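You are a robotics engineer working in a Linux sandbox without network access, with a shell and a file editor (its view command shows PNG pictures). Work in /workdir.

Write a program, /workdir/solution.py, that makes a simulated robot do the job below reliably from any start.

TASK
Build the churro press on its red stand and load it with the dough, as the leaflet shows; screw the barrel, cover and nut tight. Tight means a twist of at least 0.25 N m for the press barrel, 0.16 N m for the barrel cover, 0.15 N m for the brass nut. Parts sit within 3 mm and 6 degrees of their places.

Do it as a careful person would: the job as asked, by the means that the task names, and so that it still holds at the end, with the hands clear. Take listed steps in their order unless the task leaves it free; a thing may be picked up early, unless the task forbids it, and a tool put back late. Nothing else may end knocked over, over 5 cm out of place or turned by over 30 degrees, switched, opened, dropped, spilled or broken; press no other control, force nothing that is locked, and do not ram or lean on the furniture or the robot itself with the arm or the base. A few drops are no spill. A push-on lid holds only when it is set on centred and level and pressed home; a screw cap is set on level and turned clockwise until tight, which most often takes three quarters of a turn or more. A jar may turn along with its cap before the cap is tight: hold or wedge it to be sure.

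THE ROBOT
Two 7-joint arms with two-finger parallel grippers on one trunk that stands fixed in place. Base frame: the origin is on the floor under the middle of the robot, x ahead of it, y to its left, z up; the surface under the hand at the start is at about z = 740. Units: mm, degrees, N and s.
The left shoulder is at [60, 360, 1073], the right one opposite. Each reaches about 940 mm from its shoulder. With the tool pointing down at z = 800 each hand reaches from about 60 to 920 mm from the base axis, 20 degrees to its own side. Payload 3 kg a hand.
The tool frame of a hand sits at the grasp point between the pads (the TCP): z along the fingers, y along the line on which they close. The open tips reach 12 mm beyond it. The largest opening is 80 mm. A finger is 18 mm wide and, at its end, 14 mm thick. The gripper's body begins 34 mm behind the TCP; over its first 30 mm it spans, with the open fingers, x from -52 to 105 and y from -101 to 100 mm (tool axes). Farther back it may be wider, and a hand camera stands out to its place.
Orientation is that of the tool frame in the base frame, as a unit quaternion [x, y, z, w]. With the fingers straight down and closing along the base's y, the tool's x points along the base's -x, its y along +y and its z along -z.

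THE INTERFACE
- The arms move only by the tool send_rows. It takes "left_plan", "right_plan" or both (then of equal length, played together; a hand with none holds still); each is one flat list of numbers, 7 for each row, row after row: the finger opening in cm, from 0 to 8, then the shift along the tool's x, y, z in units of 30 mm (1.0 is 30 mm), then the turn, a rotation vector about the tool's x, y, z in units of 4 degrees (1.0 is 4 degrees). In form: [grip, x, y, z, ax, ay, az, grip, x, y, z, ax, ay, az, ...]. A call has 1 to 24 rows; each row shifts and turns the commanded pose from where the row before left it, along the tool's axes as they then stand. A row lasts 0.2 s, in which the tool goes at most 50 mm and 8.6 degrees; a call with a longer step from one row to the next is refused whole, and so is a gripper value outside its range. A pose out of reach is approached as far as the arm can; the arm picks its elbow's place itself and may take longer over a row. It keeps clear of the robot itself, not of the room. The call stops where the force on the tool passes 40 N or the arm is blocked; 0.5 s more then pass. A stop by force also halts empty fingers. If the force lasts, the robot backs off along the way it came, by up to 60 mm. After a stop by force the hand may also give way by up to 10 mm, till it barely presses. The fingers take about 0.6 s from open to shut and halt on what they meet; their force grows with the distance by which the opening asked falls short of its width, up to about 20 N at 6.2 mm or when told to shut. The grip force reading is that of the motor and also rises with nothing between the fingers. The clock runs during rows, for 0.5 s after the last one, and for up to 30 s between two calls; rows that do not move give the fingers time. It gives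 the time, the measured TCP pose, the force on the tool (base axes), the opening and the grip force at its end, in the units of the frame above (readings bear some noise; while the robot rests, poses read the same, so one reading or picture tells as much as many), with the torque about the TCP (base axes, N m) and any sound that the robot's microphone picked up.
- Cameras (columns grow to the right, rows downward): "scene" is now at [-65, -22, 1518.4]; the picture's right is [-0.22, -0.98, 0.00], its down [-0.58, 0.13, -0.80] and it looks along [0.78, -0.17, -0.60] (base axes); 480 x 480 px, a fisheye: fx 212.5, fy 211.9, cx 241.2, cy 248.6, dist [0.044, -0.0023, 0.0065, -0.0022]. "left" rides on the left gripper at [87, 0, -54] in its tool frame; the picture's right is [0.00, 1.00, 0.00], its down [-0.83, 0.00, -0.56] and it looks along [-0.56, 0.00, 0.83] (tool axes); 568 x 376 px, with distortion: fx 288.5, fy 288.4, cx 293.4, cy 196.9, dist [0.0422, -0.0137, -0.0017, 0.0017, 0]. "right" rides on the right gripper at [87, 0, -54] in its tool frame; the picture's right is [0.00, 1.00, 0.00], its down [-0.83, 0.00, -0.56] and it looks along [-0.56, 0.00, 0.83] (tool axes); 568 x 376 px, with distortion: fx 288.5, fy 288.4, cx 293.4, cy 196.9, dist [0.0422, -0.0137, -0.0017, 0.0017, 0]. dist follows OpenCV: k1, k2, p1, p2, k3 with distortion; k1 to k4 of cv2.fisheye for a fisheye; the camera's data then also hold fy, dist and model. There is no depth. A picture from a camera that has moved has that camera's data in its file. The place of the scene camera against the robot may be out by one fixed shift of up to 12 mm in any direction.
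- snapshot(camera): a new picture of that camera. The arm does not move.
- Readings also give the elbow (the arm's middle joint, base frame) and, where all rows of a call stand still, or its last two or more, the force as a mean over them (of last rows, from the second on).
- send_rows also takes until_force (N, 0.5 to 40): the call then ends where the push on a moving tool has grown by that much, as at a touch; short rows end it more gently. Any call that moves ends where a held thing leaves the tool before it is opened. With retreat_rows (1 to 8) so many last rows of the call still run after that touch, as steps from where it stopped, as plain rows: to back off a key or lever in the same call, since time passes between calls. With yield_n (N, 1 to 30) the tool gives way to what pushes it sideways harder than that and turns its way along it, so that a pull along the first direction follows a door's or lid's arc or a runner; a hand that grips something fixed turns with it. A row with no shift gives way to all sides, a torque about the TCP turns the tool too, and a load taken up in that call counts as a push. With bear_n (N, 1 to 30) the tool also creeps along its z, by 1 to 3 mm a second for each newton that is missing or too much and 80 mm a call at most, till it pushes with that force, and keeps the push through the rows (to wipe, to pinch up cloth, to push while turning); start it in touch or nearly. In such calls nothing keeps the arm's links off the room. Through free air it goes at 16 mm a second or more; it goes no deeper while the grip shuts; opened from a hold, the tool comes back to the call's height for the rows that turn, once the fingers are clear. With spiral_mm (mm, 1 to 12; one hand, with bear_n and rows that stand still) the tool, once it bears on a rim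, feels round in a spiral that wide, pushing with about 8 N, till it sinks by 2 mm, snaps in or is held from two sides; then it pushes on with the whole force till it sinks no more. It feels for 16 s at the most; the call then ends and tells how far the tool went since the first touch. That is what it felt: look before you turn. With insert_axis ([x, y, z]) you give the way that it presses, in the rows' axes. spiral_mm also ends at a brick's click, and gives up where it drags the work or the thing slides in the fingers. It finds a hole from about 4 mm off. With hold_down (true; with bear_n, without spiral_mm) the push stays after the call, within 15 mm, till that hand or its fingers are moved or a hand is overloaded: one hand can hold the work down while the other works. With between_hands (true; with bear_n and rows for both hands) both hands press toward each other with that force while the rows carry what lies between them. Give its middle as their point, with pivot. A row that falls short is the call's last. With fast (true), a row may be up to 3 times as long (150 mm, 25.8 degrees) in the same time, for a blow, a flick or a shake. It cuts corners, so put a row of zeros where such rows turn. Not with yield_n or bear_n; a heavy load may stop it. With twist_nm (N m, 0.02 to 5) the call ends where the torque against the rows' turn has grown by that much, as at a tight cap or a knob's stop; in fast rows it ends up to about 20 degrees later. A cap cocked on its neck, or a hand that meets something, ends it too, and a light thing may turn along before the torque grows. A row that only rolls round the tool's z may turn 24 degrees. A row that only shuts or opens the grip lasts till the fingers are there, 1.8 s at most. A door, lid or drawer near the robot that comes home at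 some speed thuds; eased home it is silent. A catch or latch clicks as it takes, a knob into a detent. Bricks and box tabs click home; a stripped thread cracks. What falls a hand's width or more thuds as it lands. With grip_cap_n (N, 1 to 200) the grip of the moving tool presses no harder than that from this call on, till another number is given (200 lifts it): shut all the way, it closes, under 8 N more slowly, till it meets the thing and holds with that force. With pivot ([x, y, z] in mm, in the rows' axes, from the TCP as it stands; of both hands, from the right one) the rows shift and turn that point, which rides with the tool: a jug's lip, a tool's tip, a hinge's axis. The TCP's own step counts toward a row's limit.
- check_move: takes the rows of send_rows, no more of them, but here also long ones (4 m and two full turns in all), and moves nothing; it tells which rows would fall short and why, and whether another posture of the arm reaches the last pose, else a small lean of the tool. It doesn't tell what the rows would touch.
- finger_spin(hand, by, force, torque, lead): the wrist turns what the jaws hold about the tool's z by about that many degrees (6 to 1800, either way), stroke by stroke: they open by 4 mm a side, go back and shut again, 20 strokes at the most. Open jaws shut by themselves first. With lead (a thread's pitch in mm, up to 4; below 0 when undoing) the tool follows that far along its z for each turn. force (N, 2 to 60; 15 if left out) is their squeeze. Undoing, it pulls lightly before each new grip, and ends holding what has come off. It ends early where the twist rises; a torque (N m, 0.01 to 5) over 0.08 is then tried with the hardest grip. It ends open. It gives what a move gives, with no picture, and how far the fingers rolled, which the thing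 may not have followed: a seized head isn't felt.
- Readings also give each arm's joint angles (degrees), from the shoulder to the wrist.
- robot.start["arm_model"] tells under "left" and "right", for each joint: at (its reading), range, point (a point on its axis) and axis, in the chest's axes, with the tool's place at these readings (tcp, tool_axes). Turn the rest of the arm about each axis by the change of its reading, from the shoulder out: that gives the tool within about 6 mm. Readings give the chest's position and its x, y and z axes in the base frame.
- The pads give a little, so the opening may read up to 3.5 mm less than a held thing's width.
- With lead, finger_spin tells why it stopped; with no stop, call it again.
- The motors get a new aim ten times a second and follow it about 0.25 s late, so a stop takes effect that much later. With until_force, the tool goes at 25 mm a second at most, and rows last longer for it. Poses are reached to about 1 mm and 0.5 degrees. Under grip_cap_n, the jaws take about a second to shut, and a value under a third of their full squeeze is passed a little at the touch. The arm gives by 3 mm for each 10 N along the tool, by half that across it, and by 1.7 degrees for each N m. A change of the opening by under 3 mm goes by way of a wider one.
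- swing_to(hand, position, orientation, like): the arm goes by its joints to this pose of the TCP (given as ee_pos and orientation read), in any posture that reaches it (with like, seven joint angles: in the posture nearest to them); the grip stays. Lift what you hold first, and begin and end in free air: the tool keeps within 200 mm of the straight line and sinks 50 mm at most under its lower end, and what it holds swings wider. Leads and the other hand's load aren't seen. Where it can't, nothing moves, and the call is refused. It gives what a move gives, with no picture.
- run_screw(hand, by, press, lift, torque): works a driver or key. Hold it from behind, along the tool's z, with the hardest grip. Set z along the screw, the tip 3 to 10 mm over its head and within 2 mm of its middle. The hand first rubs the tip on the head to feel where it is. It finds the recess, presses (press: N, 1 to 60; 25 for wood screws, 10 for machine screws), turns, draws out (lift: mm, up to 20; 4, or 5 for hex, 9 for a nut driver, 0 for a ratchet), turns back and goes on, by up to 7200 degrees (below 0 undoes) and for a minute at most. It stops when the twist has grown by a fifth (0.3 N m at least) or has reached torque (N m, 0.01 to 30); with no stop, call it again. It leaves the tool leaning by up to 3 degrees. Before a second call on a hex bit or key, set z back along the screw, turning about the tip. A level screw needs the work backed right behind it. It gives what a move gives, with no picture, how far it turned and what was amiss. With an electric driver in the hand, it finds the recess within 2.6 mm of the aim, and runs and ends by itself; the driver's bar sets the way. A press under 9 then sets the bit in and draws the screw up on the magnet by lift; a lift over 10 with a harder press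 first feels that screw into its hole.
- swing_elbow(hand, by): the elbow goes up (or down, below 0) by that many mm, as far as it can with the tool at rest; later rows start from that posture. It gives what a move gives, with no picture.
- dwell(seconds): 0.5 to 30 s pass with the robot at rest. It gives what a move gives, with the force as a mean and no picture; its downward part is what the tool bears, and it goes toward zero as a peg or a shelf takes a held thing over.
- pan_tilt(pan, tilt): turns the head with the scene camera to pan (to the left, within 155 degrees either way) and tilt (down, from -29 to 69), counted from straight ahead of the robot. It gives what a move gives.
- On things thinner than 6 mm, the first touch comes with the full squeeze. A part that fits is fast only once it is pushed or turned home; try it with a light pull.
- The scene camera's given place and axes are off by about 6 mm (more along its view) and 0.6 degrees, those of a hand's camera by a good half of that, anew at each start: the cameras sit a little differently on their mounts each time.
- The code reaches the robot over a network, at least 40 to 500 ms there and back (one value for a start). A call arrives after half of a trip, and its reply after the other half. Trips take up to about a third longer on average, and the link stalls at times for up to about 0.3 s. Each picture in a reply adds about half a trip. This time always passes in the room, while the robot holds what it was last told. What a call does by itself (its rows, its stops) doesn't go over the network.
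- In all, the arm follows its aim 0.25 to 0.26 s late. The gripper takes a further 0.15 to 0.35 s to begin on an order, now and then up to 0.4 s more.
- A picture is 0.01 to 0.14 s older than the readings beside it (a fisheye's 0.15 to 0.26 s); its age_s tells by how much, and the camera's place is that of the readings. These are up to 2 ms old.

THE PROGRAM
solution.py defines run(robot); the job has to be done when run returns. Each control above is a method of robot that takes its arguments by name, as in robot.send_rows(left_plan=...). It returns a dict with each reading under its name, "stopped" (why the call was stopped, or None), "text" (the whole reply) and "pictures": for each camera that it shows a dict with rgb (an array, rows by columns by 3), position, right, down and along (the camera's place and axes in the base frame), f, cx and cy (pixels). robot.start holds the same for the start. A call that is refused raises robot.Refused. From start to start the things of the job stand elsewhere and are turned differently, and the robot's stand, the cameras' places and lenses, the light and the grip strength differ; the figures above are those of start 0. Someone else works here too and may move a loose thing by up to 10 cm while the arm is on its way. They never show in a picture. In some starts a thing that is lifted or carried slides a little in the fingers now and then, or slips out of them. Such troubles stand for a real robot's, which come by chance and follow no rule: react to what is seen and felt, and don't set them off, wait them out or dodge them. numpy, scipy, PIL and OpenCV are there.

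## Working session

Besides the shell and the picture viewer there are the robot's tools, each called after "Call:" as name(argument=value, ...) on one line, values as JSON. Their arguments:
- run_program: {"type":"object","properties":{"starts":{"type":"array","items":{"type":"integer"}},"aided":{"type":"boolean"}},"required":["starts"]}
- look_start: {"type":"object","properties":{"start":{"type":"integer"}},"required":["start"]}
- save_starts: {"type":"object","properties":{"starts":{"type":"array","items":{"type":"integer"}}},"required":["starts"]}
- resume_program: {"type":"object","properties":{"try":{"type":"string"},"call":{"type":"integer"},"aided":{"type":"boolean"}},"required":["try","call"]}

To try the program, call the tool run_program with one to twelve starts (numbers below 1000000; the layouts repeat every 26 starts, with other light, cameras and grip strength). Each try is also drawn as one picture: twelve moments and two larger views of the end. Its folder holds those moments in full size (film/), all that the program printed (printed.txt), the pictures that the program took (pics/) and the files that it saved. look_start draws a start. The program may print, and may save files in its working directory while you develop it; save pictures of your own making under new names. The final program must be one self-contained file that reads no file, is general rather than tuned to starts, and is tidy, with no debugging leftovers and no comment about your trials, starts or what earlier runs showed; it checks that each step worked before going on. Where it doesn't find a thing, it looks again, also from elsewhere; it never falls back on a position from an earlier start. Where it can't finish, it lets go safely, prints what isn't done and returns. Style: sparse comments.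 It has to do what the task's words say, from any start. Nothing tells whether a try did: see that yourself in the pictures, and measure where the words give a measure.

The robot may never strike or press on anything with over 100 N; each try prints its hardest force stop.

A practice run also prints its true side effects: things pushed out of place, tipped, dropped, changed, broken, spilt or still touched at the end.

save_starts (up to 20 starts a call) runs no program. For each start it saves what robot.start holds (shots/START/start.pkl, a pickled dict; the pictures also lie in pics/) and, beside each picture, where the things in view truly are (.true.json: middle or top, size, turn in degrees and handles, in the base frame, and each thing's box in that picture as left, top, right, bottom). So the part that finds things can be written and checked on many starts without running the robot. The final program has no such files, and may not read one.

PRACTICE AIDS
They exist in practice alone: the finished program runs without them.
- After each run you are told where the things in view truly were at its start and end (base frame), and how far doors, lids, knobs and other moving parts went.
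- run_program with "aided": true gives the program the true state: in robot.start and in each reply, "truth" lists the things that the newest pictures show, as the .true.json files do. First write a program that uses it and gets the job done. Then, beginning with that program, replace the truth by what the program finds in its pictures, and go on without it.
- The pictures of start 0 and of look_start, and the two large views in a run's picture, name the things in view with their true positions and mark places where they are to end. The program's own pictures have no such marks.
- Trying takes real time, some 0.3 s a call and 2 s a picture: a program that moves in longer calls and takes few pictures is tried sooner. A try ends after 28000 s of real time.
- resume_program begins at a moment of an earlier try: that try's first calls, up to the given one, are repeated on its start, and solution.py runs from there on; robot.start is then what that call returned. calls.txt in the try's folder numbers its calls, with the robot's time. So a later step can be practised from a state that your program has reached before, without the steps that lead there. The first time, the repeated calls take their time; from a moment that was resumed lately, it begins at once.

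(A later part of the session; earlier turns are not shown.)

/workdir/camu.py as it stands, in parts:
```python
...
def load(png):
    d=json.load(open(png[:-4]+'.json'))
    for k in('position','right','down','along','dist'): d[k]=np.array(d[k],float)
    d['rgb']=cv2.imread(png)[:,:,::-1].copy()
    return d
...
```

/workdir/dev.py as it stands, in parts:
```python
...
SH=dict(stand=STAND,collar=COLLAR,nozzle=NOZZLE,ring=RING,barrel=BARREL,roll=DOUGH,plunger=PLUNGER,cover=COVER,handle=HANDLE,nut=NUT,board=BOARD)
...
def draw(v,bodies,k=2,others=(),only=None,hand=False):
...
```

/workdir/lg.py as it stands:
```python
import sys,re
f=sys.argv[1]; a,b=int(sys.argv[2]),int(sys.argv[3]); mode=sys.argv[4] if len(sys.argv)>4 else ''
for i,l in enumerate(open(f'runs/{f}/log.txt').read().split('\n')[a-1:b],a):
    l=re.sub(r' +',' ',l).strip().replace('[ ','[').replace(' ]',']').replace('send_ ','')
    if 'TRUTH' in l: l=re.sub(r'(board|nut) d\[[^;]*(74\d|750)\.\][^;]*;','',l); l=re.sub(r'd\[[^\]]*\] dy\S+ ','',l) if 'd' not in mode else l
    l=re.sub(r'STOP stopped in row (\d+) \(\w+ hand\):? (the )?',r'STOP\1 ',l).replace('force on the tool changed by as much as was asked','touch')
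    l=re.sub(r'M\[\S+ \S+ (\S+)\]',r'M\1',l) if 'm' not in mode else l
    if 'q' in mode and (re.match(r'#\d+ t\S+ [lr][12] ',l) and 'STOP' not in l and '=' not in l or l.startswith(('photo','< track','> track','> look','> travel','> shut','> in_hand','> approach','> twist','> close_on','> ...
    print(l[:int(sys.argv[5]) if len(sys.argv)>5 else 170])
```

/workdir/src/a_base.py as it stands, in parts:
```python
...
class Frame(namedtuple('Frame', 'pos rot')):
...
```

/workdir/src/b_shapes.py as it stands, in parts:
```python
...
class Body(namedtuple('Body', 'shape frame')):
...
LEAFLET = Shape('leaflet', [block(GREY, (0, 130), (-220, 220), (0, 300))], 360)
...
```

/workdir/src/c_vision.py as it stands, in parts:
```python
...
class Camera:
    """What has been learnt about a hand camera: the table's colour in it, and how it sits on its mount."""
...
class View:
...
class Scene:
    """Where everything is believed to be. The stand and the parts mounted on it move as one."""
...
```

```bash
cd /workdir && python lg.py 021_start24 1808 2754 q 130 | grep -v "dwell\|< approach\|> lower\|> regrip\|< regrip\|> mount\|> take\|< take\|> insert\|stroke False\|> stroke" | awk '/< twist/{printf "%s ",$3; next} {print}' | cut -c1-200
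```

```text
> step brass nut
> tighten_nut
> screw brass nut 2.09e+03
> grip_to_turn brass nut 30
> clear_press
> let_go left 73.5 1.06e+03
#1119 t1770.0 l21 ([449.9 519.9 1100.5] y0.2 t0.1) F[0.3 0.1 1.] M-0.04 w73.7
#1120 t1775.5 r24 ([535.8 -123.6 1088.4] y173.2 t0.0) F[-0.2 -0.3 0.3] M-0.02 w38.3
#1121 t1778.0 r9 ([560.8 -15. 1047.4] y219.9 t0.2) F[1. 0.8 -1.1] M-0.02 w38.3
TRUTH roll T[560. -13. 851.] y-141 t0; nut T[559. -15. 1012.] y-10 t0;
#1131 t1787.5 r8 ([559.3 -16.4 1018.5] y219.9 t0.2) F[0. -0.3 -0.3] M-0.01 w38.3 until_force=7
< grip_to_turn Move(0.4 right ([559.6 -15.5 1018.3] y220.0 t-0.0) o38 -60)
#1140 t1800.0 r24 ([559.1 -15.7 1018.1] y46.4 t-0.0) F[0.3 0.1 -0.1] M-0.03 w25.5 twist_nm=0.221
#1141 t1803.8 r16 ([558.4 -15.2 1018.1] y-59.9 t-0.1) F[0. -1.2 0.7] M-0.03 w25.5 twist_nm=0.221
#1145 t1810.7 r17 ([560.5 -15.6 1018.] y220.2 t-0.0) F[-0.5 0.4 -0.1] M0.01 w38.1
#1153 t1822.4 r24 ([558.9 -15.6 1017.5] y45.9 t-0.2) F[-0.6 -0.3 1.1] M0.01 w24.8 twist_nm=0.221
#1154 t1826.2 r16 ([559.2 -16.1 1017.9] y-60.2 t0.2) F[-0.1 0.5 0.2] M0.02 w24.8 twist_nm=0.221
#1158 t1833.1 r17 ([559.9 -15.7 1018.5] y220.1 t0.3) F[-0.4 -0.3 0.3] M-0.02 w37.5
#1161 t1840.6 r24 ([559.3 -14.2 1018.5] y46.3 t0.0) F[-0.4 1.2 0.] M0.01 w24.2 twist_nm=0.221
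#1162 t1844.4 r16 ([559.5 -15.1 1018.3] y-60.0 t-0.2) F[0. -0.5 -0.1] M-0.01 w24.2 twist_nm=0.221
#1166 t1851.2 r17 ([559.9 -15.2 1019.6] y220.0 t-0.0) F[-0.4 -0.5 1.] M0.01 w38.2
#1173 t1862.7 r24 ([558.9 -15.8 1019.2] y45.9 t-0.3) F[0.5 -0.1 0.7] M-0.01 w25.1 twist_nm=0.221
#1174 t1867.3 r16 ([558.6 -15.8 1018.4] y-60.2 t0.4) F[0.7 1.7 0.] M-0.04 w25.1 twist_nm=0.221
#1178 t1874.6 r17 ([559.9 -15.4 1018.6] y219.9 t0.1) F[-0.5 0.6 0.7] M-0.05 w38.2
#1181 t1882.3 r24 ([559.9 -14.5 1018.5] y46.2 t-0.2) F[-1.3 -0.1 -0.4] M-0.02 w25.2 twist_nm=0.221
#1182 t1886.1 r16 ([559.5 -15.7 1018.3] y-60.0 t-0.3) F[-0.4 -0.1 1.3] M-0.02 w25.2 twist_nm=0.221
#1186 t1893.0 r17 ([560. -14.9 1018.7] y219.9 t-0.0) F[0. 0. -0.4] M0.01 w38.5
#1194 t1904.7 r24 ([559.3 -15. 1018.7] y46.2 t-0.1) F[-0.4 0.1 -0.6] M-0.04 w25.1 twist_nm=0.221
#1195 t1908.5 r16 ([559.2 -15.3 1018.6] y-60.2 t-0.3) F[-0.8 -0.2 0.8] M-0.02 w25.1 twist_nm=0.221
#1199 t1915.4 r17 ([559.4 -15.1 1018.4] y220.3 t0.0) F[0.6 0.2 -0.2] M0.01 w37.8
#1204 t1924.6 r24 ([559.4 -15.9 1018.1] y46.0 t-0.0) F[-0.7 -0.3 0.2] M0.01 w24.4 twist_nm=0.221
#1205 t1928.4 r16 ([559.4 -15.5 1018.1] y-60.1 t-0.2) F[0.3 -0.1 -0.2] M0.02 w24.4 twist_nm=0.221
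#1209 t1935.3 r17 ([559.2 -15.5 1018.1] y220.1 t0.1) F[-0.9 0.2 -0.5] M0.01 w38.1
#1212 t1942.9 r24 ([560.1 -16.1 1018.6] y46.2 t0.0) F[-1.3 -0.4 0.8] M0.00 w24.2 twist_nm=0.221
#1213 t1946.7 r16 ([560.4 -15.7 1018.5] y-60.1 t0.2) F[-0.9 -0.5 -0.1] M-0.04 w24.2 twist_nm=0.221
< screw [right False]
> turn_handle 90 5
> grip_to_turn brass nut
#1217 t1960.2 r17 ([558.9 -15.5 1017.8] y219.9 t0.2) F[0.9 0.1 0.8] M-0.03 w38.4
< grip_to_turn Move(0.4 right ([559.6 -15.5 1018.3] y220.0 t-0.0) o38 -60)
> handle_on_press
< handle_on_press <handle [560.1 -15.7 995.1] y21 l0.0>
#1224 t1969.4 r17 ([559.6 -15.6 1018.6] y109.6 t-0.1) F[0.3 -0.4 -0.6] M-0.01 w25.1 twist_nm=0.221
> handle_on_press
< handle_on_press <handle [559.4 -14.9 995.1] y90 l0.0>
> clear_press
> let_go right 38.1 1.06e+03
#1230 t1981.2 r15 ([560.6 -66.5 1045.1] y90.4 t-90.1) F[0.5 0.4 -0.2] M-0.02 w48.0
#1238 t1990.0 r12 ([559.9 -66.1 995.9] y90.5 t-90.0) F[-0.7 -0.5 -1.] M0.00 w48.0 until_force=7
> screw brass nut 720 spin=2 least=20
> grip_to_turn brass nut 20
> clear_press
#1246 t2001.4 l17 ([562.7 -15.3 1047.5] y-29.8 t0.2) F[0.1 -0.4 -0.6] M0.02 w38.8
TRUTH nut T[560. -15. 1012.] y163 t0;
#1253 t2008.3 l8 ([558.1 -15.7 1017.8] y-29.8 t-0.2) F[0.6 -0.5 -0.4] M-0.02 w38.8 until_force=7
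< grip_to_turn Move(0.7 left ([559.6 -15.5 1017.8] y-30.0 t-0.0) o38 -150)
#1262 t2020.8 l24 ([559.9 -16.1 1018.1] y-77.2 t0.1) F[-0.1 4.2 2.4] M0.06 w24.9 twist_nm=0.221
#1263 t2026.3 l24 ([559.5 -15.2 1018.1] y-125.2 t-0.2) F[0.4 1.3 2.5] M0.10 w24.9 twist_nm=0.221
#1264 t2031.3 l14 ([559.6 -15.3 1018.1] y-150.0 t-0.3) F[0.4 0.6 3.7] M0.14 w24.8 twist_nm=0.221
#1268 t2036.6 l9 ([558.9 -15.3 1018.1] y-29.7 t-0.4) F[0.3 -0.3 0.2] M0.02 w38.5
#1276 t2044.2 l24 ([559.5 -15.3 1018.2] y-31.6 t-0.1) F[0.7 0.2 -0.5] M-0.09 w24.6 twist_nm=0.221 STOP3 torque grew by the amount 
0.00333 0.05 0.05 #1288 t2060.2 l24 ([559.6 -15.4 1018.1] y-56.1 t-0.1) F[-0.5 -0.3 0.] M-0.11 w24.6 twist_nm=0.221 STOP14 torque grew by the amount
0.02 0.06 0.07 #1300 t2073.0 l24 ([559.8 -15.3 1018.1] y-59.3 t-0.1) F[-0.4 -0.1 0.5] M-0.11 w24.6 twist_nm=0.221 STOP3 torque grew by the amount
0.02 0.0567 0.0833 #1312 t2085.7 l24 ([560.1 -16. 1018.] y-61.8 t0.0) F[-0.5 0.9 -0.2] M-0.13 w24.5 twist_nm=0.221 STOP3 torque grew by the amount as
0.0267 0.0533 0.0733 #1324 t2098.4 l24 ([560.4 -16. 1017.9] y-64.8 t0.0) F[0.1 0.2 0.2] M-0.09 w24.5 twist_nm=0.221 STOP3 torque grew by the amount ask
0.03 0.05 0.0933 #1336 t2111.1 l24 ([560.7 -15.8 1017.9] y-67.4 t0.0) F[0.1 -1.1 0.1] M-0.01 w24.5 twist_nm=0.221 STOP3 torque grew by the amount a
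0.03 0.11 0.107 #1348 t2123.8 l24 ([560.8 -15.9 1018.] y-70.6 t0.1) F[0. -0.2 0.] M-0.14 w24.5 twist_nm=0.221 STOP3 torque grew by the amount aske
0.0133 0.0433 0.0667 #1360 t2136.4 l24 ([560.8 -15.9 1018.] y-73.0 t0.0) F[-0.8 -0.1 0.1] M-0.12 w24.5 twist_nm=0.221 STOP3 torque grew by the amount a
0.00667 0.0833 0.05 #1375 t2152.4 l5 ([559.7 -15.1 1017.6] y-29.9 t-0.3) F[0.2 0.6 -0.5] M-0.02 w38.6
#1383 t2159.9 l24 ([559.9 -15.5 1017.7] y-30.9 t0.2) F[-0.7 0.4 0.1] M-0.09 w24.5 twist_nm=0.221 STOP3 torque grew by the amount a
0.04 0.0667 0.06 #1395 t2172.6 l24 ([560.1 -15.4 1017.7] y-33.4 t0.2) F[0.1 0.2 0.2] M-0.07 w24.5 twist_nm=0.221 STOP3 torque grew by the amount as
0.00333 0.0767 0.12 #1407 t2187.6 l24 ([560.4 -15.5 1017.7] y-48.2 t0.3) F[-0.5 0.8 0.5] M-0.18 w24.5 twist_nm=0.221 STOP9 torque grew by the amount a
0.08 0.06 0.0433 #1419 t2200.3 l24 ([560.9 -15.4 1018.] y-50.1 t0.2) F[0.1 -0.3 -0.4] M-0.08 w24.5 twist_nm=0.221 STOP3 torque grew by the amount a
0.01 0.107 0.107 #1431 t2212.9 l24 ([561.3 -15.2 1018.] y-52.4 t0.3) F[0. 0.7 -0.1] M-0.06 w24.5 twist_nm=0.221 STOP3 torque grew by the amount ask
0.0467 0.09 0.0967 #1443 t2225.5 l24 ([561.6 -15.1 1018.] y-54.6 t0.3) F[-0.4 0. 0.7] M-0.06 w24.5 twist_nm=0.221 STOP3 torque grew by the amount ask
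0.01 0.0867 0.0967 #1455 t2238.1 l24 ([561.7 -15.1 1018.] y-56.8 t0.3) F[-0.9 0.3 0.3] M-0.12 w24.4 twist_nm=0.221 STOP3 torque grew by the amount as
0.01 0.0767 0.0867 #1467 t2250.8 l24 ([561.8 -15.2 1018.] y-59.4 t0.3) F[-0.7 1. 1.] M-0.13 w24.4 twist_nm=0.221 STOP3 torque grew by the amount aske
0.03 0.0933 0.08 #1482 t2266.4 l4 ([559.5 -15.3 1017.7] y-30.0 t0.1) F[0.4 0. 0.4] M0.02 w38.8
#1485 t2269.6 l24 ([560. -15. 1017.9] y-31.8 t0.0) F[0.5 0.5 -0.5] M-0.10 w25.4 twist_nm=0.221 STOP3 torque grew by the amount ask
0.0267 0.0667 0.0967 #1497 t2285.7 l24 ([560.5 -14.1 1018.1] y-56.1 t0.4) F[-0.5 1.4 1.] M-0.06 w24.4 twist_nm=0.221 STOP14 torque grew by the amount a
0.0267 0.0867 0.11 #1509 t2299.9 l24 ([560.7 -14. 1018.1] y-66.3 t0.4) F[-0.6 1.2 -0.3] M-0.08 w24.5 twist_nm=0.221 STOP7 torque grew by the amount a
0.0433 0.103 0.123 #1521 t2312.6 l24 ([561.2 -13.5 1018.2] y-68.8 t0.4) F[-1. 1.2 0.1] M-0.07 w24.5 twist_nm=0.221 STOP3 torque grew by the amount as
0.02 0.123 0.12 #1533 t2325.2 l24 ([561.1 -13.3 1018.3] y-71.4 t0.3) F[-0.1 -0.4 0.2] M-0.15 w24.5 twist_nm=0.221 STOP3 torque grew by the amount 
0.0367 0.08 0.0733 #1545 t2338.0 l24 ([561.5 -13.2 1018.3] y-73.4 t0.3) F[-0.3 -0.6 0.3] M-0.11 w24.5 twist_nm=0.221 STOP3 torque grew by the amount 
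0.04 0.0733 0.107 #1557 t2350.6 l24 ([561.4 -12.9 1018.] y-75.5 t0.2) F[-0.6 -0.9 0.] M-0.05 w24.5 twist_nm=0.221 STOP3 torque grew by the amount as
0.03 0.127 0.1 #1569 t2363.2 l24 ([561.6 -12.9 1018.] y-77.3 t0.2) F[0.2 0.3 1.2] M-0.08 w24.5 twist_nm=0.221 STOP3 torque grew by the amount ask
0.0267 0.12 0.133 0.0933 #1588 t2383.8 l5 ([559. -15.1 1017.9] y-29.9 t-0.1) F[-0.4 0.6 0.3] M-0.02 w38.5
#1593 t2388.7 l24 ([559.6 -15.6 1017.8] y-31.1 t0.2) F[0.3 0.5 0.5] M-0.09 w24.3 twist_nm=0.221 STOP3 torque grew by the amount as
0.0233 0.0967 0.12 #1605 t2401.6 l24 ([559.9 -15.5 1017.8] y-33.7 t0.1) F[0.3 0.4 0.2] M-0.09 w24.6 twist_nm=0.221 STOP3 torque grew by the amount as
0.0367 0.1 0.103 #1617 t2414.3 l24 ([560.3 -15.4 1017.7] y-36.3 t0.1) F[-0.4 0. -0.2] M-0.09 w24.6 twist_nm=0.221 STOP3 torque grew by the amount a
0.0767 0.0133 0.01 #1629 t2426.9 l24 ([560.8 -15.1 1017.7] y-38.2 t0.1) F[-0.4 -0.3 -0.1] M-0.10 w24.6 twist_nm=0.221 STOP3 torque grew by the amount
0.0533 0.0867 0.11 #1641 t2439.6 l24 ([561.1 -15. 1017.8] y-40.7 t0.3) F[0. 0.4 -0.8] M-0.08 w24.6 twist_nm=0.221 STOP3 torque grew by the amount ask
0.01 0.133 0.15 0.183 0.0933 #1661 t2460.4 l24 ([561.6 -15.1 1017.9] y-44.3 t0.1) F[-0.4 0.1 -0.3] M-0.03 w24.6 twist_nm=0.221 STOP3 torque grew by the amount 
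0.02 0.117 0.117 #1673 t2473.1 l24 ([561.9 -15. 1017.9] y-46.4 t0.1) F[-0.2 1.3 0.4] M-0.07 w24.6 twist_nm=0.221 STOP3 torque grew by the amount as
0.00667 0.117 0.1 #1685 t2485.7 l24 ([562. -14.6 1017.9] y-48.4 t0.2) F[-0.4 -0.5 0.3] M-0.04 w24.7 twist_nm=0.221 STOP3 torque grew by the amount a
0.02 0.08 0.263 < stroke True
< screw [left True]
> clear_press
> let_go left 37.7 1.06e+03
#1700 t2504.8 l16 ([448.1 520.5 1100.] y-0.1 t-0.3) F[0.4 -0.2 -0.7] M-0.02 w37.9
> let_go right 48 1.05e+03
#1703 t2508.1 r4 ([553.4 -66.6 1045.2] y77.0 t-90.1) F[-1.5 0.1 0.1] M0.02 w47.4
> turn_handle 94.2 2
> grip_to_turn brass nut
> clear_press
> let_go right 60.4 1.06e+03
#1707 t2517.6 r24 ([564.3 -17.8 1071.1] y206.7 t-0.9) F[-0.4 -0.4 0.8] M0.01 w38.7
TRUTH roll T[561. -14. 851.] y-144 t0; handle T[560. -16. 995.] y-103 t0; nut T[560. -16. 1011.] y-63 t0;
#1713 t2523.3 r4 ([559.6 -15.5 1047.4] y219.8 t0.1) F[0. -0.5 0.7] M0.01 w38.7
#1715 t2526.4 r8 ([560.5 -15.5 1019.2] y219.8 t0.1) F[-0.2 0.3 0.5] M0.04 w38.7 until_force=7
< grip_to_turn Move(0.4 right ([559.6 -15.5 1018.3] y220.0 t-0.0) o38 -60)
> handle_on_press
< handle_on_press <handle [559.4 -16.4 995.] y77 l0.0>
#1723 t2538.1 r24 ([558.8 -15.2 1018.3] y57.6 t0.0) F[-0.6 -1.4 2.7] M0.03 w24.5 twist_nm=0.221
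> handle_on_press
< handle_on_press <handle [559.9 -14.7 995.1] y94 l0.0>
> clear_press
> let_go right 37.5 1.06e+03
> withdraw
> recover_hands
> clear_press
> let_go right 50.6 1.06e+03
#1730 t2548.1 r15 ([449.9 -519.2 1101.9] y0.3 t-0.1) F[0.3 0. 0.8] M0.01 w50.4
```

```bash
cd /workdir && grep -n "^> \|^! " runs/021_start1/log.txt | cut -c1-100 | tr '\n' ';' ; echo; python lg.py 021_start1 88 160 qd 220 | grep -v "> find\|< find True\|photographs"
```

```text
1:> get_bearings;91:> step nozzle collar;164:! step the nozzle collar is not where it was;165:> recover;213:> step nozzle collar;233:! step the nozzle collar is not where it was;234:> recover;282:> step nozzle collar;303:! step the nozzle collar is not where it was;304:> recover;352:> step nozzle collar;373:! step the nozzle collar is not where it was;374:> recover;422:> step nozzle collar;503:> step star nozzle;585:! step the star nozzle does not show in its place;586:> recover;595:> step star nozzle;670:> step sealing ring;750:> step press barrel;1052:> step dough;1119:> step plunger;1257:! step the plunger does not go into its place;1258:> recover;1283:> step plunger;1359:> step barrel cover;1406:! step no hand can get there;1407:> recover;1431:> step barrel cover;1825:> step handle;1906:> step brass nut;2300:! step the brass nut does not get tight;2301:> recover;2310:> step brass nut;2704:! step the brass nut does not get tight;2705:> recover;2714:> step brass nut;3688:> turn_handle -7.64 2;3740:> withdraw;
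> calibrate []
TRUTH 
> step nozzle collar
> make_room
> free handle
> set_aside handle
> take handle
#46 t104.5 l18 ([449.7 519.5 1102.2] y-0.1 t0.0) F[-0.2 0. -0.1] M0.00 w80.1
#47 t108.5 r16 ([687.7 -134.7 790.7] y-3.7 t0.0) F[0. -0.9 0.4] M0.04 w48.3
TRUTH 
< approach Move(1.3 right ([687.7 -132.6 754.] y-3.8 t0.0) o48 <handle [719.6 -134.7 747.1] y-4 l0.0>)
#57 t120.9 r9 ([688. -132.4 752.5] y-3.7 t0.3) F[0.5 -0.1 0.] M0.01 w48.3 until_force=7
< take right
> put_down right
#68 t136.6 r14 ([378.1 -21.8 789.8] y0.0 t-0.3) F[-1. 0.2 -0.5] M0.02 w23.5
< in_hand <handle [412.3 -21.9 781.8] y-0 l1.5>
TRUTH handle d[1.3 0.1 -1.2] dy-0 T[411. -22. 783.] y-180 t0;
< approach Move(-0.1 right ([376.2 -19.9 756.1] y0.0 t1.2) o37 None)
#71 t140.3 r5 ([376. -21.5 761.8] y0.2 t0.9) F[-0.1 1. 0.7] M0.02 w23.5
#72 t142.7 r7 ([375.8 -20.8 754.4] y0.1 t0.5) F[-0.7 0.3 0.3] M-0.01 w23.5 until_force=4 STOP7 touch; the commanded pose now l
#73 t144.2 r2 ([376.1 -20.2 754.2] y-0.1 t0.7) F[-0.6 0.3 0.9] M0.00 w23.5 until_force=4 STOP2 touch; the commanded pose now l
> let_go right 37.1 783
> mount nozzle collar
> take nozzle collar
#77 t151.0 r9 ([490.8 179.5 800.9] y-1.7 t0.3) F[1.1 0.6 -0.6] M0.01 w71.3
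[728.3 416.]] 0.5
< find False
! look the nozzle collar is not where it was
TRUTH handle d[1. 2.6 0.] dy-0 T[409. -23. 747.] y180 t0; 
```

```bash
cd /workdir && cat >> dev.py <<'EOF'
ALL={s.name:s for s in [*SH.values(),LEAFLET]}
def loadshots(run):
    d='/workdir/runs/'+run; S=pickle.load(open(d+'/shots.pkl','rb'))
    fs=sorted((f for f in glob.glob(d+'/pics/*.png') if 'scene' not in f and '/000_' not in f),key=lambda f:int(os.path.basename(f).split('_')[0]))
    for s,f in zip(S,fs): s['file']=f
    return {s['n']:s for s in S}
def shotview(s):
    f=s['file']; p=json.load(open(f[:-4]+'.json')); p['rgb']=cv2.imread(f)[:,:,::-1].copy()
    cam=Camera(); cam.table=s['table']; cam.error=s['error']; v=View(cam,p,Frame(*s['tool']),s['w']); v.l=dict(pic=p)
    sc=Scene(); sc.bodies={ALL[k]:Body(ALL[k],Frame(*f)) for k,f in s['bodies'].items()}; sc.mounted=[ALL[k] for k in s['mounted']]
    return v,sc
EOF
cat > sv.py <<'EOF'
from dev import *
run=sys.argv[1]; S=loadshots(run); ims=[]
for n in sys.argv[2:]:
    raw=n.endswith('r'); s=S[int(n.rstrip('r'))]; v,sc=shotview(s)
    im=draw(v,[] if raw else [b for b in sc.bodies.values() if b.shape is not LEAFLET],k=1.3); cv2.putText(im,n,(5,20),0,0.7,(0,0,255),2); ims.append(im)
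if len(ims)%2 and len(ims)>1: ims.append(ims[0]*0)
cv2.imwrite('/workdir/view.png',np.vstack([np.hstack(ims[i:i+2]) for i in range(0,len(ims),2)]))
EOF
export OMP_NUM_THREADS=1 OPENBLAS_NUM_THREADS=1; grep -n "photo #\|track\|confirm\|^ *! " runs/021_start1/log.txt | sed 's/  */ /g' | cut -c1-60 | sed -n 24,110p | tr '\n' ';'; ls runs/021_start1/pics | head -60 | tr '\n' ' '
```

```text
162: ! take the nozzle collar is not where it was;163: ! mount the nozzle collar is not where it was;164:! step the nozzle collar is not where it was;180: photo #89 left j [ 13. -24. -21. 132. -10. 86. -3.];184: photo #92 left j [ 27. -13. 2. 124. 8. 83. 26.];188: photo #95 left j [28. 19. -4. 91. 2. 69. 48.];192: photo #98 left j [ 0. 14. -11. 99. 3. 67. -47.];198: photo #102 right j [ 23. -26. -29. 132. -13. 86. 0.];202: photo #105 right j [ 37. -14. -8. 124. 5. 82. 28.];206: photo #108 right j [ 35. 20. -13. 91. 4. 69. 46.];210: photo #111 right j [ 7. 15. -19. 98. 5. 67. -48.];222: photo #114 right j [ 44. 46. 8. 92. -9. 43. -62.];223: > track nozzle collar ;227: < track False;228: ! look the nozzle collar is not where it was;230: ! approach the nozzle collar is not where it was;231: ! take the nozzle collar is not where it was;232: ! mount the nozzle collar is not where it was;233:! step the nozzle collar is not where it was;249: photo #124 left j [ -4. -22. -6. 132. -5. 85. -8.];253: photo #127 left j [ 11. -14. 16. 124. 10. 83. 24.];257: photo #130 left j [12. 20. 14. 91. -5. 70. 52.];261: photo #133 left j [-15. 14. 6. 99. -2. 67. -44.];267: photo #137 right j [ 5. -23. -14. 132. -7. 85. -6.];271: photo #140 right j [ 19. -14. 9. 125. 9. 82. 25.];275: photo #143 right j [18. 19. 7. 92. -2. 69. 50.];279: photo #146 right j [ -9. 14. -1. 99. 0. 67. -45.];292: photo #150 left j [ 2.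 20. 18. 142. -18. 20. 64.];293: > track nozzle collar ;297: < track False;298: ! look the nozzle collar is not where it was;300: ! approach the nozzle collar is not where it was;301: ! take the nozzle collar is not where it was;302: ! mount the nozzle collar is not where it was;303:! step the nozzle collar is not where it was;319: photo #160 left j [-19. -22. 7. 133. -0. 84. -12.];323: photo #163 left j [ -3. -16. 29. 124. 14. 84. 21.];327: photo #166 left j [ -1. 22. 30. 91. -11. 71. 56.];331: photo #169 left j [-32. 15. 25. 99. -7. 68. -41.];337: photo #173 right j [-10. -23. -0. 132. -3. 85. -10.];341: photo #176 right j [ 5. -14. 22. 124. 12. 83. 23.];345: photo #179 right j [ 7. 20. 20. 91. -7. 70. 54.];349: photo #182 right j [-21. 14. 12. 99. -3. 67. -43.];362: photo #186 left j [-14. 23. 31. 141. -32. 22. 44.];363: > track nozzle collar ;367: < track False;368: ! look the nozzle collar is not where it was;370: ! approach the nozzle collar is not where it was;371: ! take the nozzle collar is not where it was;372: ! mount the nozzle collar is not where it was;373:! step the nozzle collar is not where it was;389: photo #196 left j [-38. -24. 24. 132. 5. 85. -18.];393: photo #199 left j [-26. -21. 49. 123. 20. 86. 15.];397: photo #202 left j [-16. 28. 50. 90. -22. 73. 62.];401: photo #205 left j [-59. 23. 56. 98. -20. 70. -32.];407: photo #209 right j [-26. -23. 13. 132. 2. 85. -14.];411: photo #212 right j [-14. -17. 39. 124. 16. 85. 19.];415: photo #215 right j [ -8. 24. 39. 90. -16. 72. 59.];419: photo #218 right j [-42. 17. 36. 99. -11. 68. -38.];431: photo #221 right j [ 20. 55. 39. 89. -41. 51. -15.];432: > track nozzle collar ;433: < track True;464: photo #243 right j [ -10. 61. 52. 81. -50. 63. -138.];467: > track_press ;468: < track_press True;497: photo #266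 right j [ -11. 58. 52. 85. -52. 59. -132.];498: > track_press ;499: < track_press True;500: > confirm nozzle collar ;501: < confirm True;513: photo #271 left j [-99. -48. 131. 116. 54. 43. -2.];514: > track star nozzle ;515: < track True;545: photo #292 left j [-117. -62. 131. 73. 47. 64. 10.];548: > track_press ;549: < track_press True;576: photo #313 left j [-118. -62. 130. 70. 47. 71. 11.];577: > track_press ;578: < track_press True;579: > confirm star nozzle ;580: < confirm False;581: ! check the star nozzle does not show in its place;583: ! insert the star nozzle does not show in its place;584: ! mount the star nozzle does not show in its place;585:! step the star nozzle does not show in its place;604: photo #323 left j [-116. -63. 129. 72. 49. 66. 10.];605: > track star nozzle ;000_left.json 000_left.png 000_right.json 000_right.png 000_scene.json 000_scene.png 005_left.json 005_left.png 009_left.json 009_left.png 012_left.json 012_left.png 016_left.json 016_left.png 021_right.json 021_right.png 025_right.json 025_right.png 028_right.json 028_right.png 032_right.json 032_right.png 036_right.json 036_right.png 040_right.json 040_right.png 043_right.json 043_right.png 049_left.json 049_left.png 052_left.json 052_left.png 056_left.json 056_left.png 061_right.json 061_right.png 086_right.json 086_right.png 097_right.json 097_right.png 108_left.json 108_left.png 112_left.json 112_left.png 1137_right.json 1137_right.png 1141_left.json 1141_left.png 115_left.json 115_left.png 1162_left.json 1162_left.png 1185_left.json 1185_left.png 1188_left.json 1188_left.png 119_left.json 119_left.png 1208_left.json 1208_left.png 
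```

```bash
cd /workdir && export OMP_NUM_THREADS=1 OPENBLAS_NUM_THREADS=1; python sv.py 021_start1 79 114 150 221 313 313r
```

```text
(no output)
```

View /workdir/view.png

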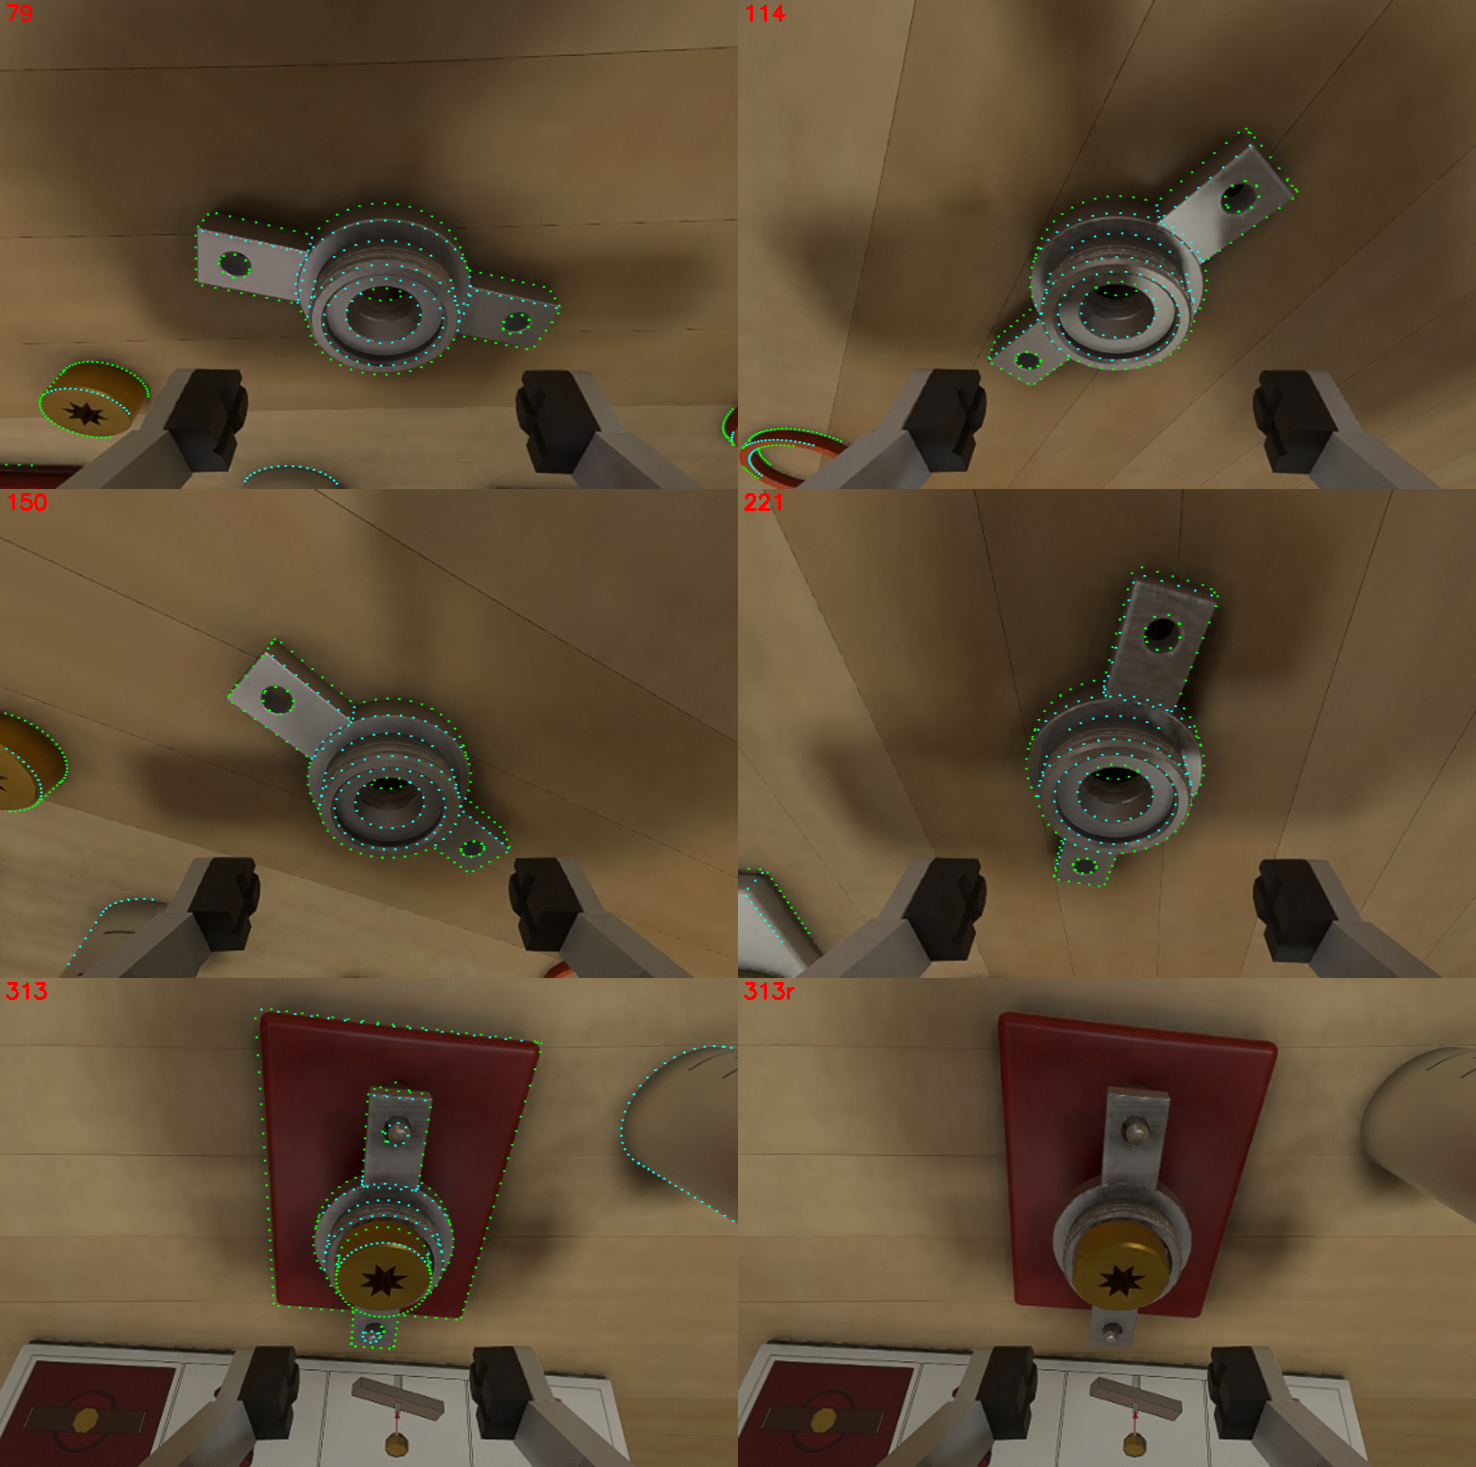

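```bash
cd /workdir && F="dwell\|> lower\|> regrip\|< regrip\|> mount\|> take\|< take\|> insert\|stroke False\|> stroke\|> let_go"; python lg.py 021_start1 540 586 qd 160 | grep -v "$F"; echo ......;  python lg.py 021_start1 625 668 qd 160 | grep -v "$F"; echo .....; python lg.py 021_start1 1150 1435 qd 160 | grep -v "$F"
```

```text
#290 t489.3 l12 ([695. -26.1 849.6] y0.1 t-0.2) F[0. 0.2 0.1] M-0.01 w35.3
< in_hand <star nozzle [699. -26.2 835.8] y1 l3.1>
TRUTH stand d[-0.1 -2. -0.5] dy0 T[695. -27. 772.] y174 t0; collar d[0.8 -1.3 -0.] dy-0 T[695. -27. 799.] y-5 t0; nozzle d[4. -0.2 -3.2] dy0 T[695. -26. 839.] y
< approach Move(0.1 left ([692.7 -28.2 829.3] y0.0 t2.8) o49 None)
#306 t506.4 l2 ([692.1 -27.7 832.8] y0.0 t3.1) F[-0.3 0.2 -1.1] M0.01 w35.3 until_force=5
#307 t508.7 l7 ([692.4 -28.1 829.2] y0.0 t3.1) F[-0.3 0. 0.5] M0.02 w35.1 until_force=4 STOP7 touch; the commanded pose now li
#308 t510.5 l5 ([692.9 -28.3 828.8] y0.1 t3.0) F[0.6 1.1 0.9] M-0.03 w35.1 until_force=4 STOP5 touch; the commanded pose now li
< lower True
> check left star nozzle
< confirm False
! check the star nozzle does not show in its place
TRUTH stand d[-0.1 -2. -0.5] dy0 T[695. -27. 772.] y174 t0; collar d[0.8 -1.3 -0.] dy-0 T[695. -27. 799.] y-5 t0; nozzle d[3.8 -0.3 -2.] dy0 T[692. -28. 817.] y
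! insert the star nozzle does not show in its place
! mount the star nozzle does not show in its place
! step the star nozzle does not show in its place
> recover
......
< in_hand <star nozzle [699.5 -28.4 839.5] y-6 l5.5>
TRUTH stand d[-0.1 -2. -0.5] dy0 T[695. -27. 772.] y174 t0; collar d[0.8 -1.3 -0.] dy-0 T[695. -27. 799.] y-5 t0; nozzle d[4.5 -0.4 -2.5] dy0 T[695. -28. 842.] 
< approach Move(0.8 left ([691.5 -28.3 824.7] y0.0 t-4.8) o49 None)
#355 t567.2 l2 ([692.2 -28.5 828.1] y-0.1 t-4.8) F[-0.6 0. -0.8] M-0.01 w35.6 until_force=5
#356 t569.2 l7 ([693. -28.1 825.1] y-0.1 t-4.8) F[0.3 0.6 0.1] M0.00 w35.3 until_force=4 STOP6 touch; the commanded pose now li
#357 t570.7 l5 ([692.1 -28.2 825.3] y-0.1 t-4.8) F[1.2 -0.6 1.3] M-0.03 w35.3 until_force=4 STOP4 touch; the commanded pose now li
< lower True
#360 t575.0 l4 ([691.1 -28.4 872.2] y-0.1 t-4.9) F[-0.6 -0.4 0.] M0.01 w49.4
> check left star nozzle
< confirm True
.....
#657 t1028.8 r20 ([693.7 -27. 1051.1] y0.3 t0.2) F[0.2 -0.6 -0.1] M-0.04 w6.7
< in_hand <plunger [694.1 -26.9 1003.4] y-0 l0.0>
TRUTH stand d[-1.8 -0.6 -0.5] dy-0 T[695. -27. 772.] y173 t0; roll d[-0.8 3.1 -0.] dy0 T[695. -30. 851.] y48 t0; plunger d[0.1 0.1 4.4] dy0 T[694. -27. 999.] y1
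< approach Move(-0.1 right ([694.2 -26.9 995.9] y0.0 t0.1) o23 None)
#674 t1048.3 r10 ([694.1 -26.1 1000.6] y-0.2 t0.1) F[-0.3 0.3 1.3] M-0.02 w6.7 until_force=5
#675 t1050.0 r7 ([693.9 -26.4 1000.6] y-0.2 t0.1) F[0.3 -0.6 0.7] M-0.01 w6.7 until_force=4 STOP4 touch; the commanded pose now l
#676 t1051.6 r8 ([693.9 -26.4 1000.6] y-0.2 t0.1) F[0. -0.5 -0.1] M0.00 w6.7 until_force=4 STOP4 touch; the commanded pose now l
#677 t1069.1 r4 ([692.7 -24. 1000.5] y0.7 t0.0) F[-0.2 -0.3 6.3] M0.02 w6.7 bear_n=6 spiral_mm=3.5 the right tool went since the first touch: [-1.2, 2.1, -0.2]
#679 t1071.9 r5 ([693.6 -24.4 1000.4] y0.2 t-0.2) F[0.7 0.4 0.3] M0.01 w6.7 until_force=5 STOP4 touch; the commanded pose now l
#680 t1073.4 r5 ([693.8 -24.6 1000.4] y0.2 t0.0) F[0.9 0.4 0.3] M0.00 w6.7 until_force=5 STOP4 touch; the commanded pose now l
< lower False
#681 t1075.7 r7 ([693.8 -24.5 1054.3] y0.2 t0.3) F[-0.6 1.4 -0.9] M0.01 w6.7
< in_hand <plunger [694. -26.5 1005.9] y-0 l0.3>
TRUTH stand d[-1.8 -0.6 -0.5] dy-0 T[695. -27. 772.] y173 t0; roll d[-0.8 3.1 -0.] dy0 T[695. -30. 851.] y47 t0; plunger d[-1. 0.5 4.9] dy0 T[695. -27. 1001.] y
< approach Move(-0.1 right ([694.2 -26.9 995.9] y0.0 t0.1) o23 None)
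#694 t1091.3 r10 ([693.5 -27.3 1000.5] y-0.1 t-0.1) F[0. -0.8 2.6] M-0.01 w6.7 until_force=5
#695 t1092.9 r7 ([693.5 -27.3 1000.5] y-0.1 t-0.1) F[-0.2 -0.9 0.] M0.01 w6.7 until_force=4 STOP4 touch; the commanded pose now l
#696 t1094.5 r8 ([693.7 -27.1 1000.5] y-0.1 t-0.1) F[0. -0.7 0.] M-0.01 w6.7 until_force=4 STOP4 touch; the commanded pose now l
#697 t1112.0 r4 ([691.7 -25.4 1000.4] y-0.8 t-0.1) F[0. -2. 4.] M0.02 w6.7 bear_n=6 spiral_mm=3.5 the right tool went since the first touch: [-1.7, 1.9, 0.1]
#699 t1114.8 r5 ([692.5 -26.1 1000.6] y-0.3 t-0.2) F[0.6 -0.4 0.6] M-0.03 w6.7 until_force=5 STOP4 touch; the commanded pose now l
#700 t1116.3 r5 ([692.5 -24.9 1000.5] y-0.2 t-0.2) F[0.2 -0.1 0.5] M-0.01 w6.7 until_force=5 STOP3 touch; the commanded pose now l
#701 t1117.7 r5 ([692.6 -24.9 1000.4] y-0.2 t0.1) F[1.3 -1.5 0.4] M0.03 w6.7 until_force=5 STOP3 touch; the commanded pose now l
< lower False
#702 t1120.0 r7 ([692.6 -24.8 1053.7] y-0.2 t0.3) F[0.4 0.2 -0.9] M0.01 w6.7
< in_hand <plunger [694.3 -26.4 1005.3] y-1 l0.3>
TRUTH stand d[-1.8 -0.6 -0.5] dy-0 T[695. -27. 772.] y173 t0; roll d[-1.8 3.1 -0.] dy0 T[696. -30. 851.] y46 t0; plunger d[-1.7 0.6 4.3] dy0 T[696. -27. 1001.] 
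< approach Move(-0.1 right ([694.2 -26.9 995.9] y0.0 t0.1) o23 None)
#720 t1140.8 r10 ([694.1 -26.9 1000.3] y0.3 t0.2) F[0.2 -0.3 2.8] M0.01 w6.7 until_force=5
#721 t1142.5 r7 ([694.1 -26.9 1000.3] y0.3 t0.2) F[0.6 0.4 0.7] M-0.02 w6.7 until_force=4 STOP5 touch; the commanded pose now l
#722 t1144.1 r8 ([694.2 -27.3 1000.3] y0.3 t0.5) F[0.9 0.3 -0.1] M-0.03 w6.7 until_force=4 STOP3 touch; the commanded pose now l
#723 t1161.5 r4 ([695.4 -26.4 1000.4] y-0.2 t0.5) F[-1.1 0.1 6.] M-0.02 w6.7 bear_n=6 spiral_mm=3.5 the right tool went since the first touch: [1.6, 0.9, 0.1]
#725 t1164.3 r5 ([695.7 -26.3 1000.6] y0.2 t0.3) F[0. -0.2 0.4] M0.01 w6.7 until_force=5 STOP3 touch; the commanded pose now l
#726 t1165.8 r5 ([695.8 -26.3 1000.6] y0.1 t0.5) F[-0.9 0.2 0.5] M-0.01 w6.7 until_force=5 STOP3 touch; the commanded pose now l
< lower False
#727 t1168.0 r7 ([696.7 -26.7 1054.8] y0.0 t0.3) F[0.3 0.3 -0.4] M0.00 w6.7
! insert the plunger does not go into its place
! mount the plunger does not go into its place
! step the plunger does not go into its place
> recover
> put_down right
#732 t1177.7 r18 ([468.9 101.6 891.] y-0.0 t0.5) F[0. 0.7 -0.9] M0.02 w6.7
< in_hand <plunger [468.8 101.6 843.] y-0 l0.4>
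TRUTH stand d[-1.8 -0.6 -0.5] dy-0 T[695. -27. 772.] y173 t0; roll d[-0.8 3.1 -0.] dy0 T[695. -30. 851.] y47 t0; plunger d[-0.2 -0.4 5.] dy0 T[469. 102. 838.] y
< approach Move(-0.1 right ([470. 100. 855.9] y0.0 t0.1) o23 None)
#735 t1181.4 r5 ([468.9 101.9 862.2] y-0.0 t0.5) F[0. 0.3 -0.6] M0.01 w6.7
#736 t1182.8 r7 ([469.1 102.1 860.8] y-0.0 t0.5) F[0.2 0.2 0.] M-0.04 w6.7 until_force=4 STOP3 touch; the commanded pose now l
#737 t1184.4 r7 ([469.1 101.1 860.6] y-0.0 t0.5) F[-0.8 -0.5 -0.2] M-0.02 w6.7 until_force=4 STOP4 touch; the commanded pose now l
#738 t1185.8 r7 ([468.8 101.5 860.5] y-0.0 t-0.0) F[-1.1 -0.8 0.2] M0.02 w6.7 until_force=4 STOP3 touch; the commanded pose now l
#741 t1190.1 r4 ([468.1 102.6 911.1] y0.0 t-0.1) F[-1.3 -0.1 -0.6] M0.01 w22.8
> step plunger
#742 t1193.0 r7 ([468.7 101.9 901.2] y-30.1 t-0.1) F[0.1 0.3 0.3] M-0.01 w32.4
TRUTH stand d[-1.8 -0.6 -0.5] dy-0 T[695. -27. 772.] y173 t0; roll d[-0.8 3.1 -0.] dy0 T[695. -30. 851.] y47 t0; handle d[1. 2.6 0.] dy-0 T[409. -23. 747.] y180
< approach Move(0.1 right ([467.6 100.7 856.] y-30.0 t0.0) o33 <plunger [467.6 100.7 807.8] y-0 l0.0>)
#752 t1205.6 r11 ([468.4 100.4 856.] y-30.0 t-0.2) F[-0.2 -0.2 0.] M0.00 w32.4 until_force=7
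#759 t1214.3 r4 ([467. 99.2 899.] y-30.0 t0.1) F[-0.1 -0.7 -1.8] M0.00 w9.4
#760 t1218.9 r18 ([691.9 -27.6 1054.8] y-20.0 t0.0) F[-0.2 0.1 -1.] M-0.02 w9.4
< in_hand <plunger [692.3 -27.7 1006.7] y10 l0.1>
TRUTH stand d[-1.8 -0.6 -0.5] dy-0 T[695. -27. 772.] y173 t0; roll d[-0.8 3.1 -0.] dy0 T[695. -30. 851.] y47 t0; handle d[1. 2.6 0.] dy-0 T[409. -23. 747.] y180
< approach Move(-0.0 right ([693.8 -26.8 995.9] y-20.0 t-0.0) o22 None)
#777 t1238.4 r10 ([693.2 -26.4 998.8] y-20.0 t0.0) F[-0.3 -1. -0.5] M0.00 w9.4 until_force=5
#778 t1240.6 r7 ([693.1 -26.6 995.8] y-20.0 t0.0) F[-0.1 0.3 0.6] M0.00 w9.4 until_force=4 STOP6 touch; the commanded pose now l
#779 t1242.2 r5 ([694.5 -26.7 995.7] y-20.0 t-0.1) F[0.7 0. 0.2] M-0.04 w9.4 until_force=4 STOP4 touch; the commanded pose now l
#780 t1244.1 r5 ([693.8 -27. 995.2] y-19.5 t-0.3) F[0.4 0.1 4.] M0.02 w9.4 until_force=4
< lower True
#783 t1248.8 r5 ([692.4 -26.1 1065.7] y-19.5 t-0.3) F[0.7 0.6 0.4] M0.00 w21.3
> check right plunger
< confirm True
TRUTH stand d[-1.8 -0.6 -0.5] dy-0 T[695. -27. 772.] y173 t0; roll d[-0.8 3.1 -0.] dy0 T[695. -30. 851.] y46 t0; plunger d[0.2 0.1 -0.3] dy0 T[694. -27. 948.] y
> step barrel cover
#786 t1259.0 r17 ([566.8 -225.4 800.] y-15.0 t49.8) F[0.5 0.1 1.] M-0.01 w79.8
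TRUTH stand d[-1.8 -0.6 -0.5] dy-0 T[695. -27. 772.] y173 t0; roll d[-0.8 3.1 -0.] dy0 T[695. -30. 851.] y46 t0; plunger d[0.2 0.1 -0.3] dy0 T[694. -27. 948.] y
< approach Move(3.2 right ([565.9 -223.9 765.] y-15.0 t50.0) o80 <barrel cover [565.9 -223.9 752.] y4 l0.0>)
#793 t1269.7 r9 ([566.6 -224.4 765.8] y-14.8 t49.9) F[0.4 0.1 0.3] M-0.01 w79.8 until_force=7
#804 t1287.5 r24 ([648.4 -94.8 1046.3] y99.0 t50.0) F[0. -0.7 -0.6] M0.00 w59.1
#805 t1290.6 r11 ([692.3 -27.6 1063.3] y159.9 t50.0) F[0.1 0.4 -1.] M-0.01 w59.1
< in_hand <barrel cover [692.3 -27.6 1045.6] y179 l9.7>
TRUTH stand d[-1.8 -0.6 -0.5] dy-0 T[695. -27. 772.] y173 t0; roll d[-0.8 3.1 -0.] dy0 T[695. -30. 851.] y46 t0; plunger d[0.2 0.1 -0.3] dy0 T[694. -27. 948.] y
! approach no hand can get there
! insert no hand can get there
! mount no hand can get there
! step no hand can get there
> recover
> put_down right
#812 t1302.6 r19 ([470. 117. 802.9] y89.9 t40.2) F[0.1 0.6 -1.] M-0.02 w59.1
< in_hand <barrel cover [470. 120.1 785.9] y109 l0.3>
TRUTH stand d[-1.8 -0.6 -0.5] dy-0 T[695. -27. 772.] y173 t0; roll d[-0.8 3.1 -0.] dy0 T[695. -30. 851.] y46 t0; plunger d[0.2 0.1 -0.3] dy0 T[694. -27. 948.] y
< approach Move(-0.1 right ([469.8 116.9 769.2] y90.0 t40.3) o73 None)
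#815 t1306.3 r5 ([470.5 117.2 774.] y89.9 t40.2) F[0.2 -0.1 -0.8] M0.00 w59.1
#816 t1308.4 r7 ([469.7 117.6 768.4] y89.9 t40.2) F[-0.2 0.1 -0.9] M0.00 w58.7 until_force=4 STOP6 touch; the commanded pose now l
#817 t1310.0 r4 ([470.3 117.3 766.6] y90.1 t40.4) F[-0.1 0.4 2.] M0.01 w58.7 until_force=4
> step barrel cover
```

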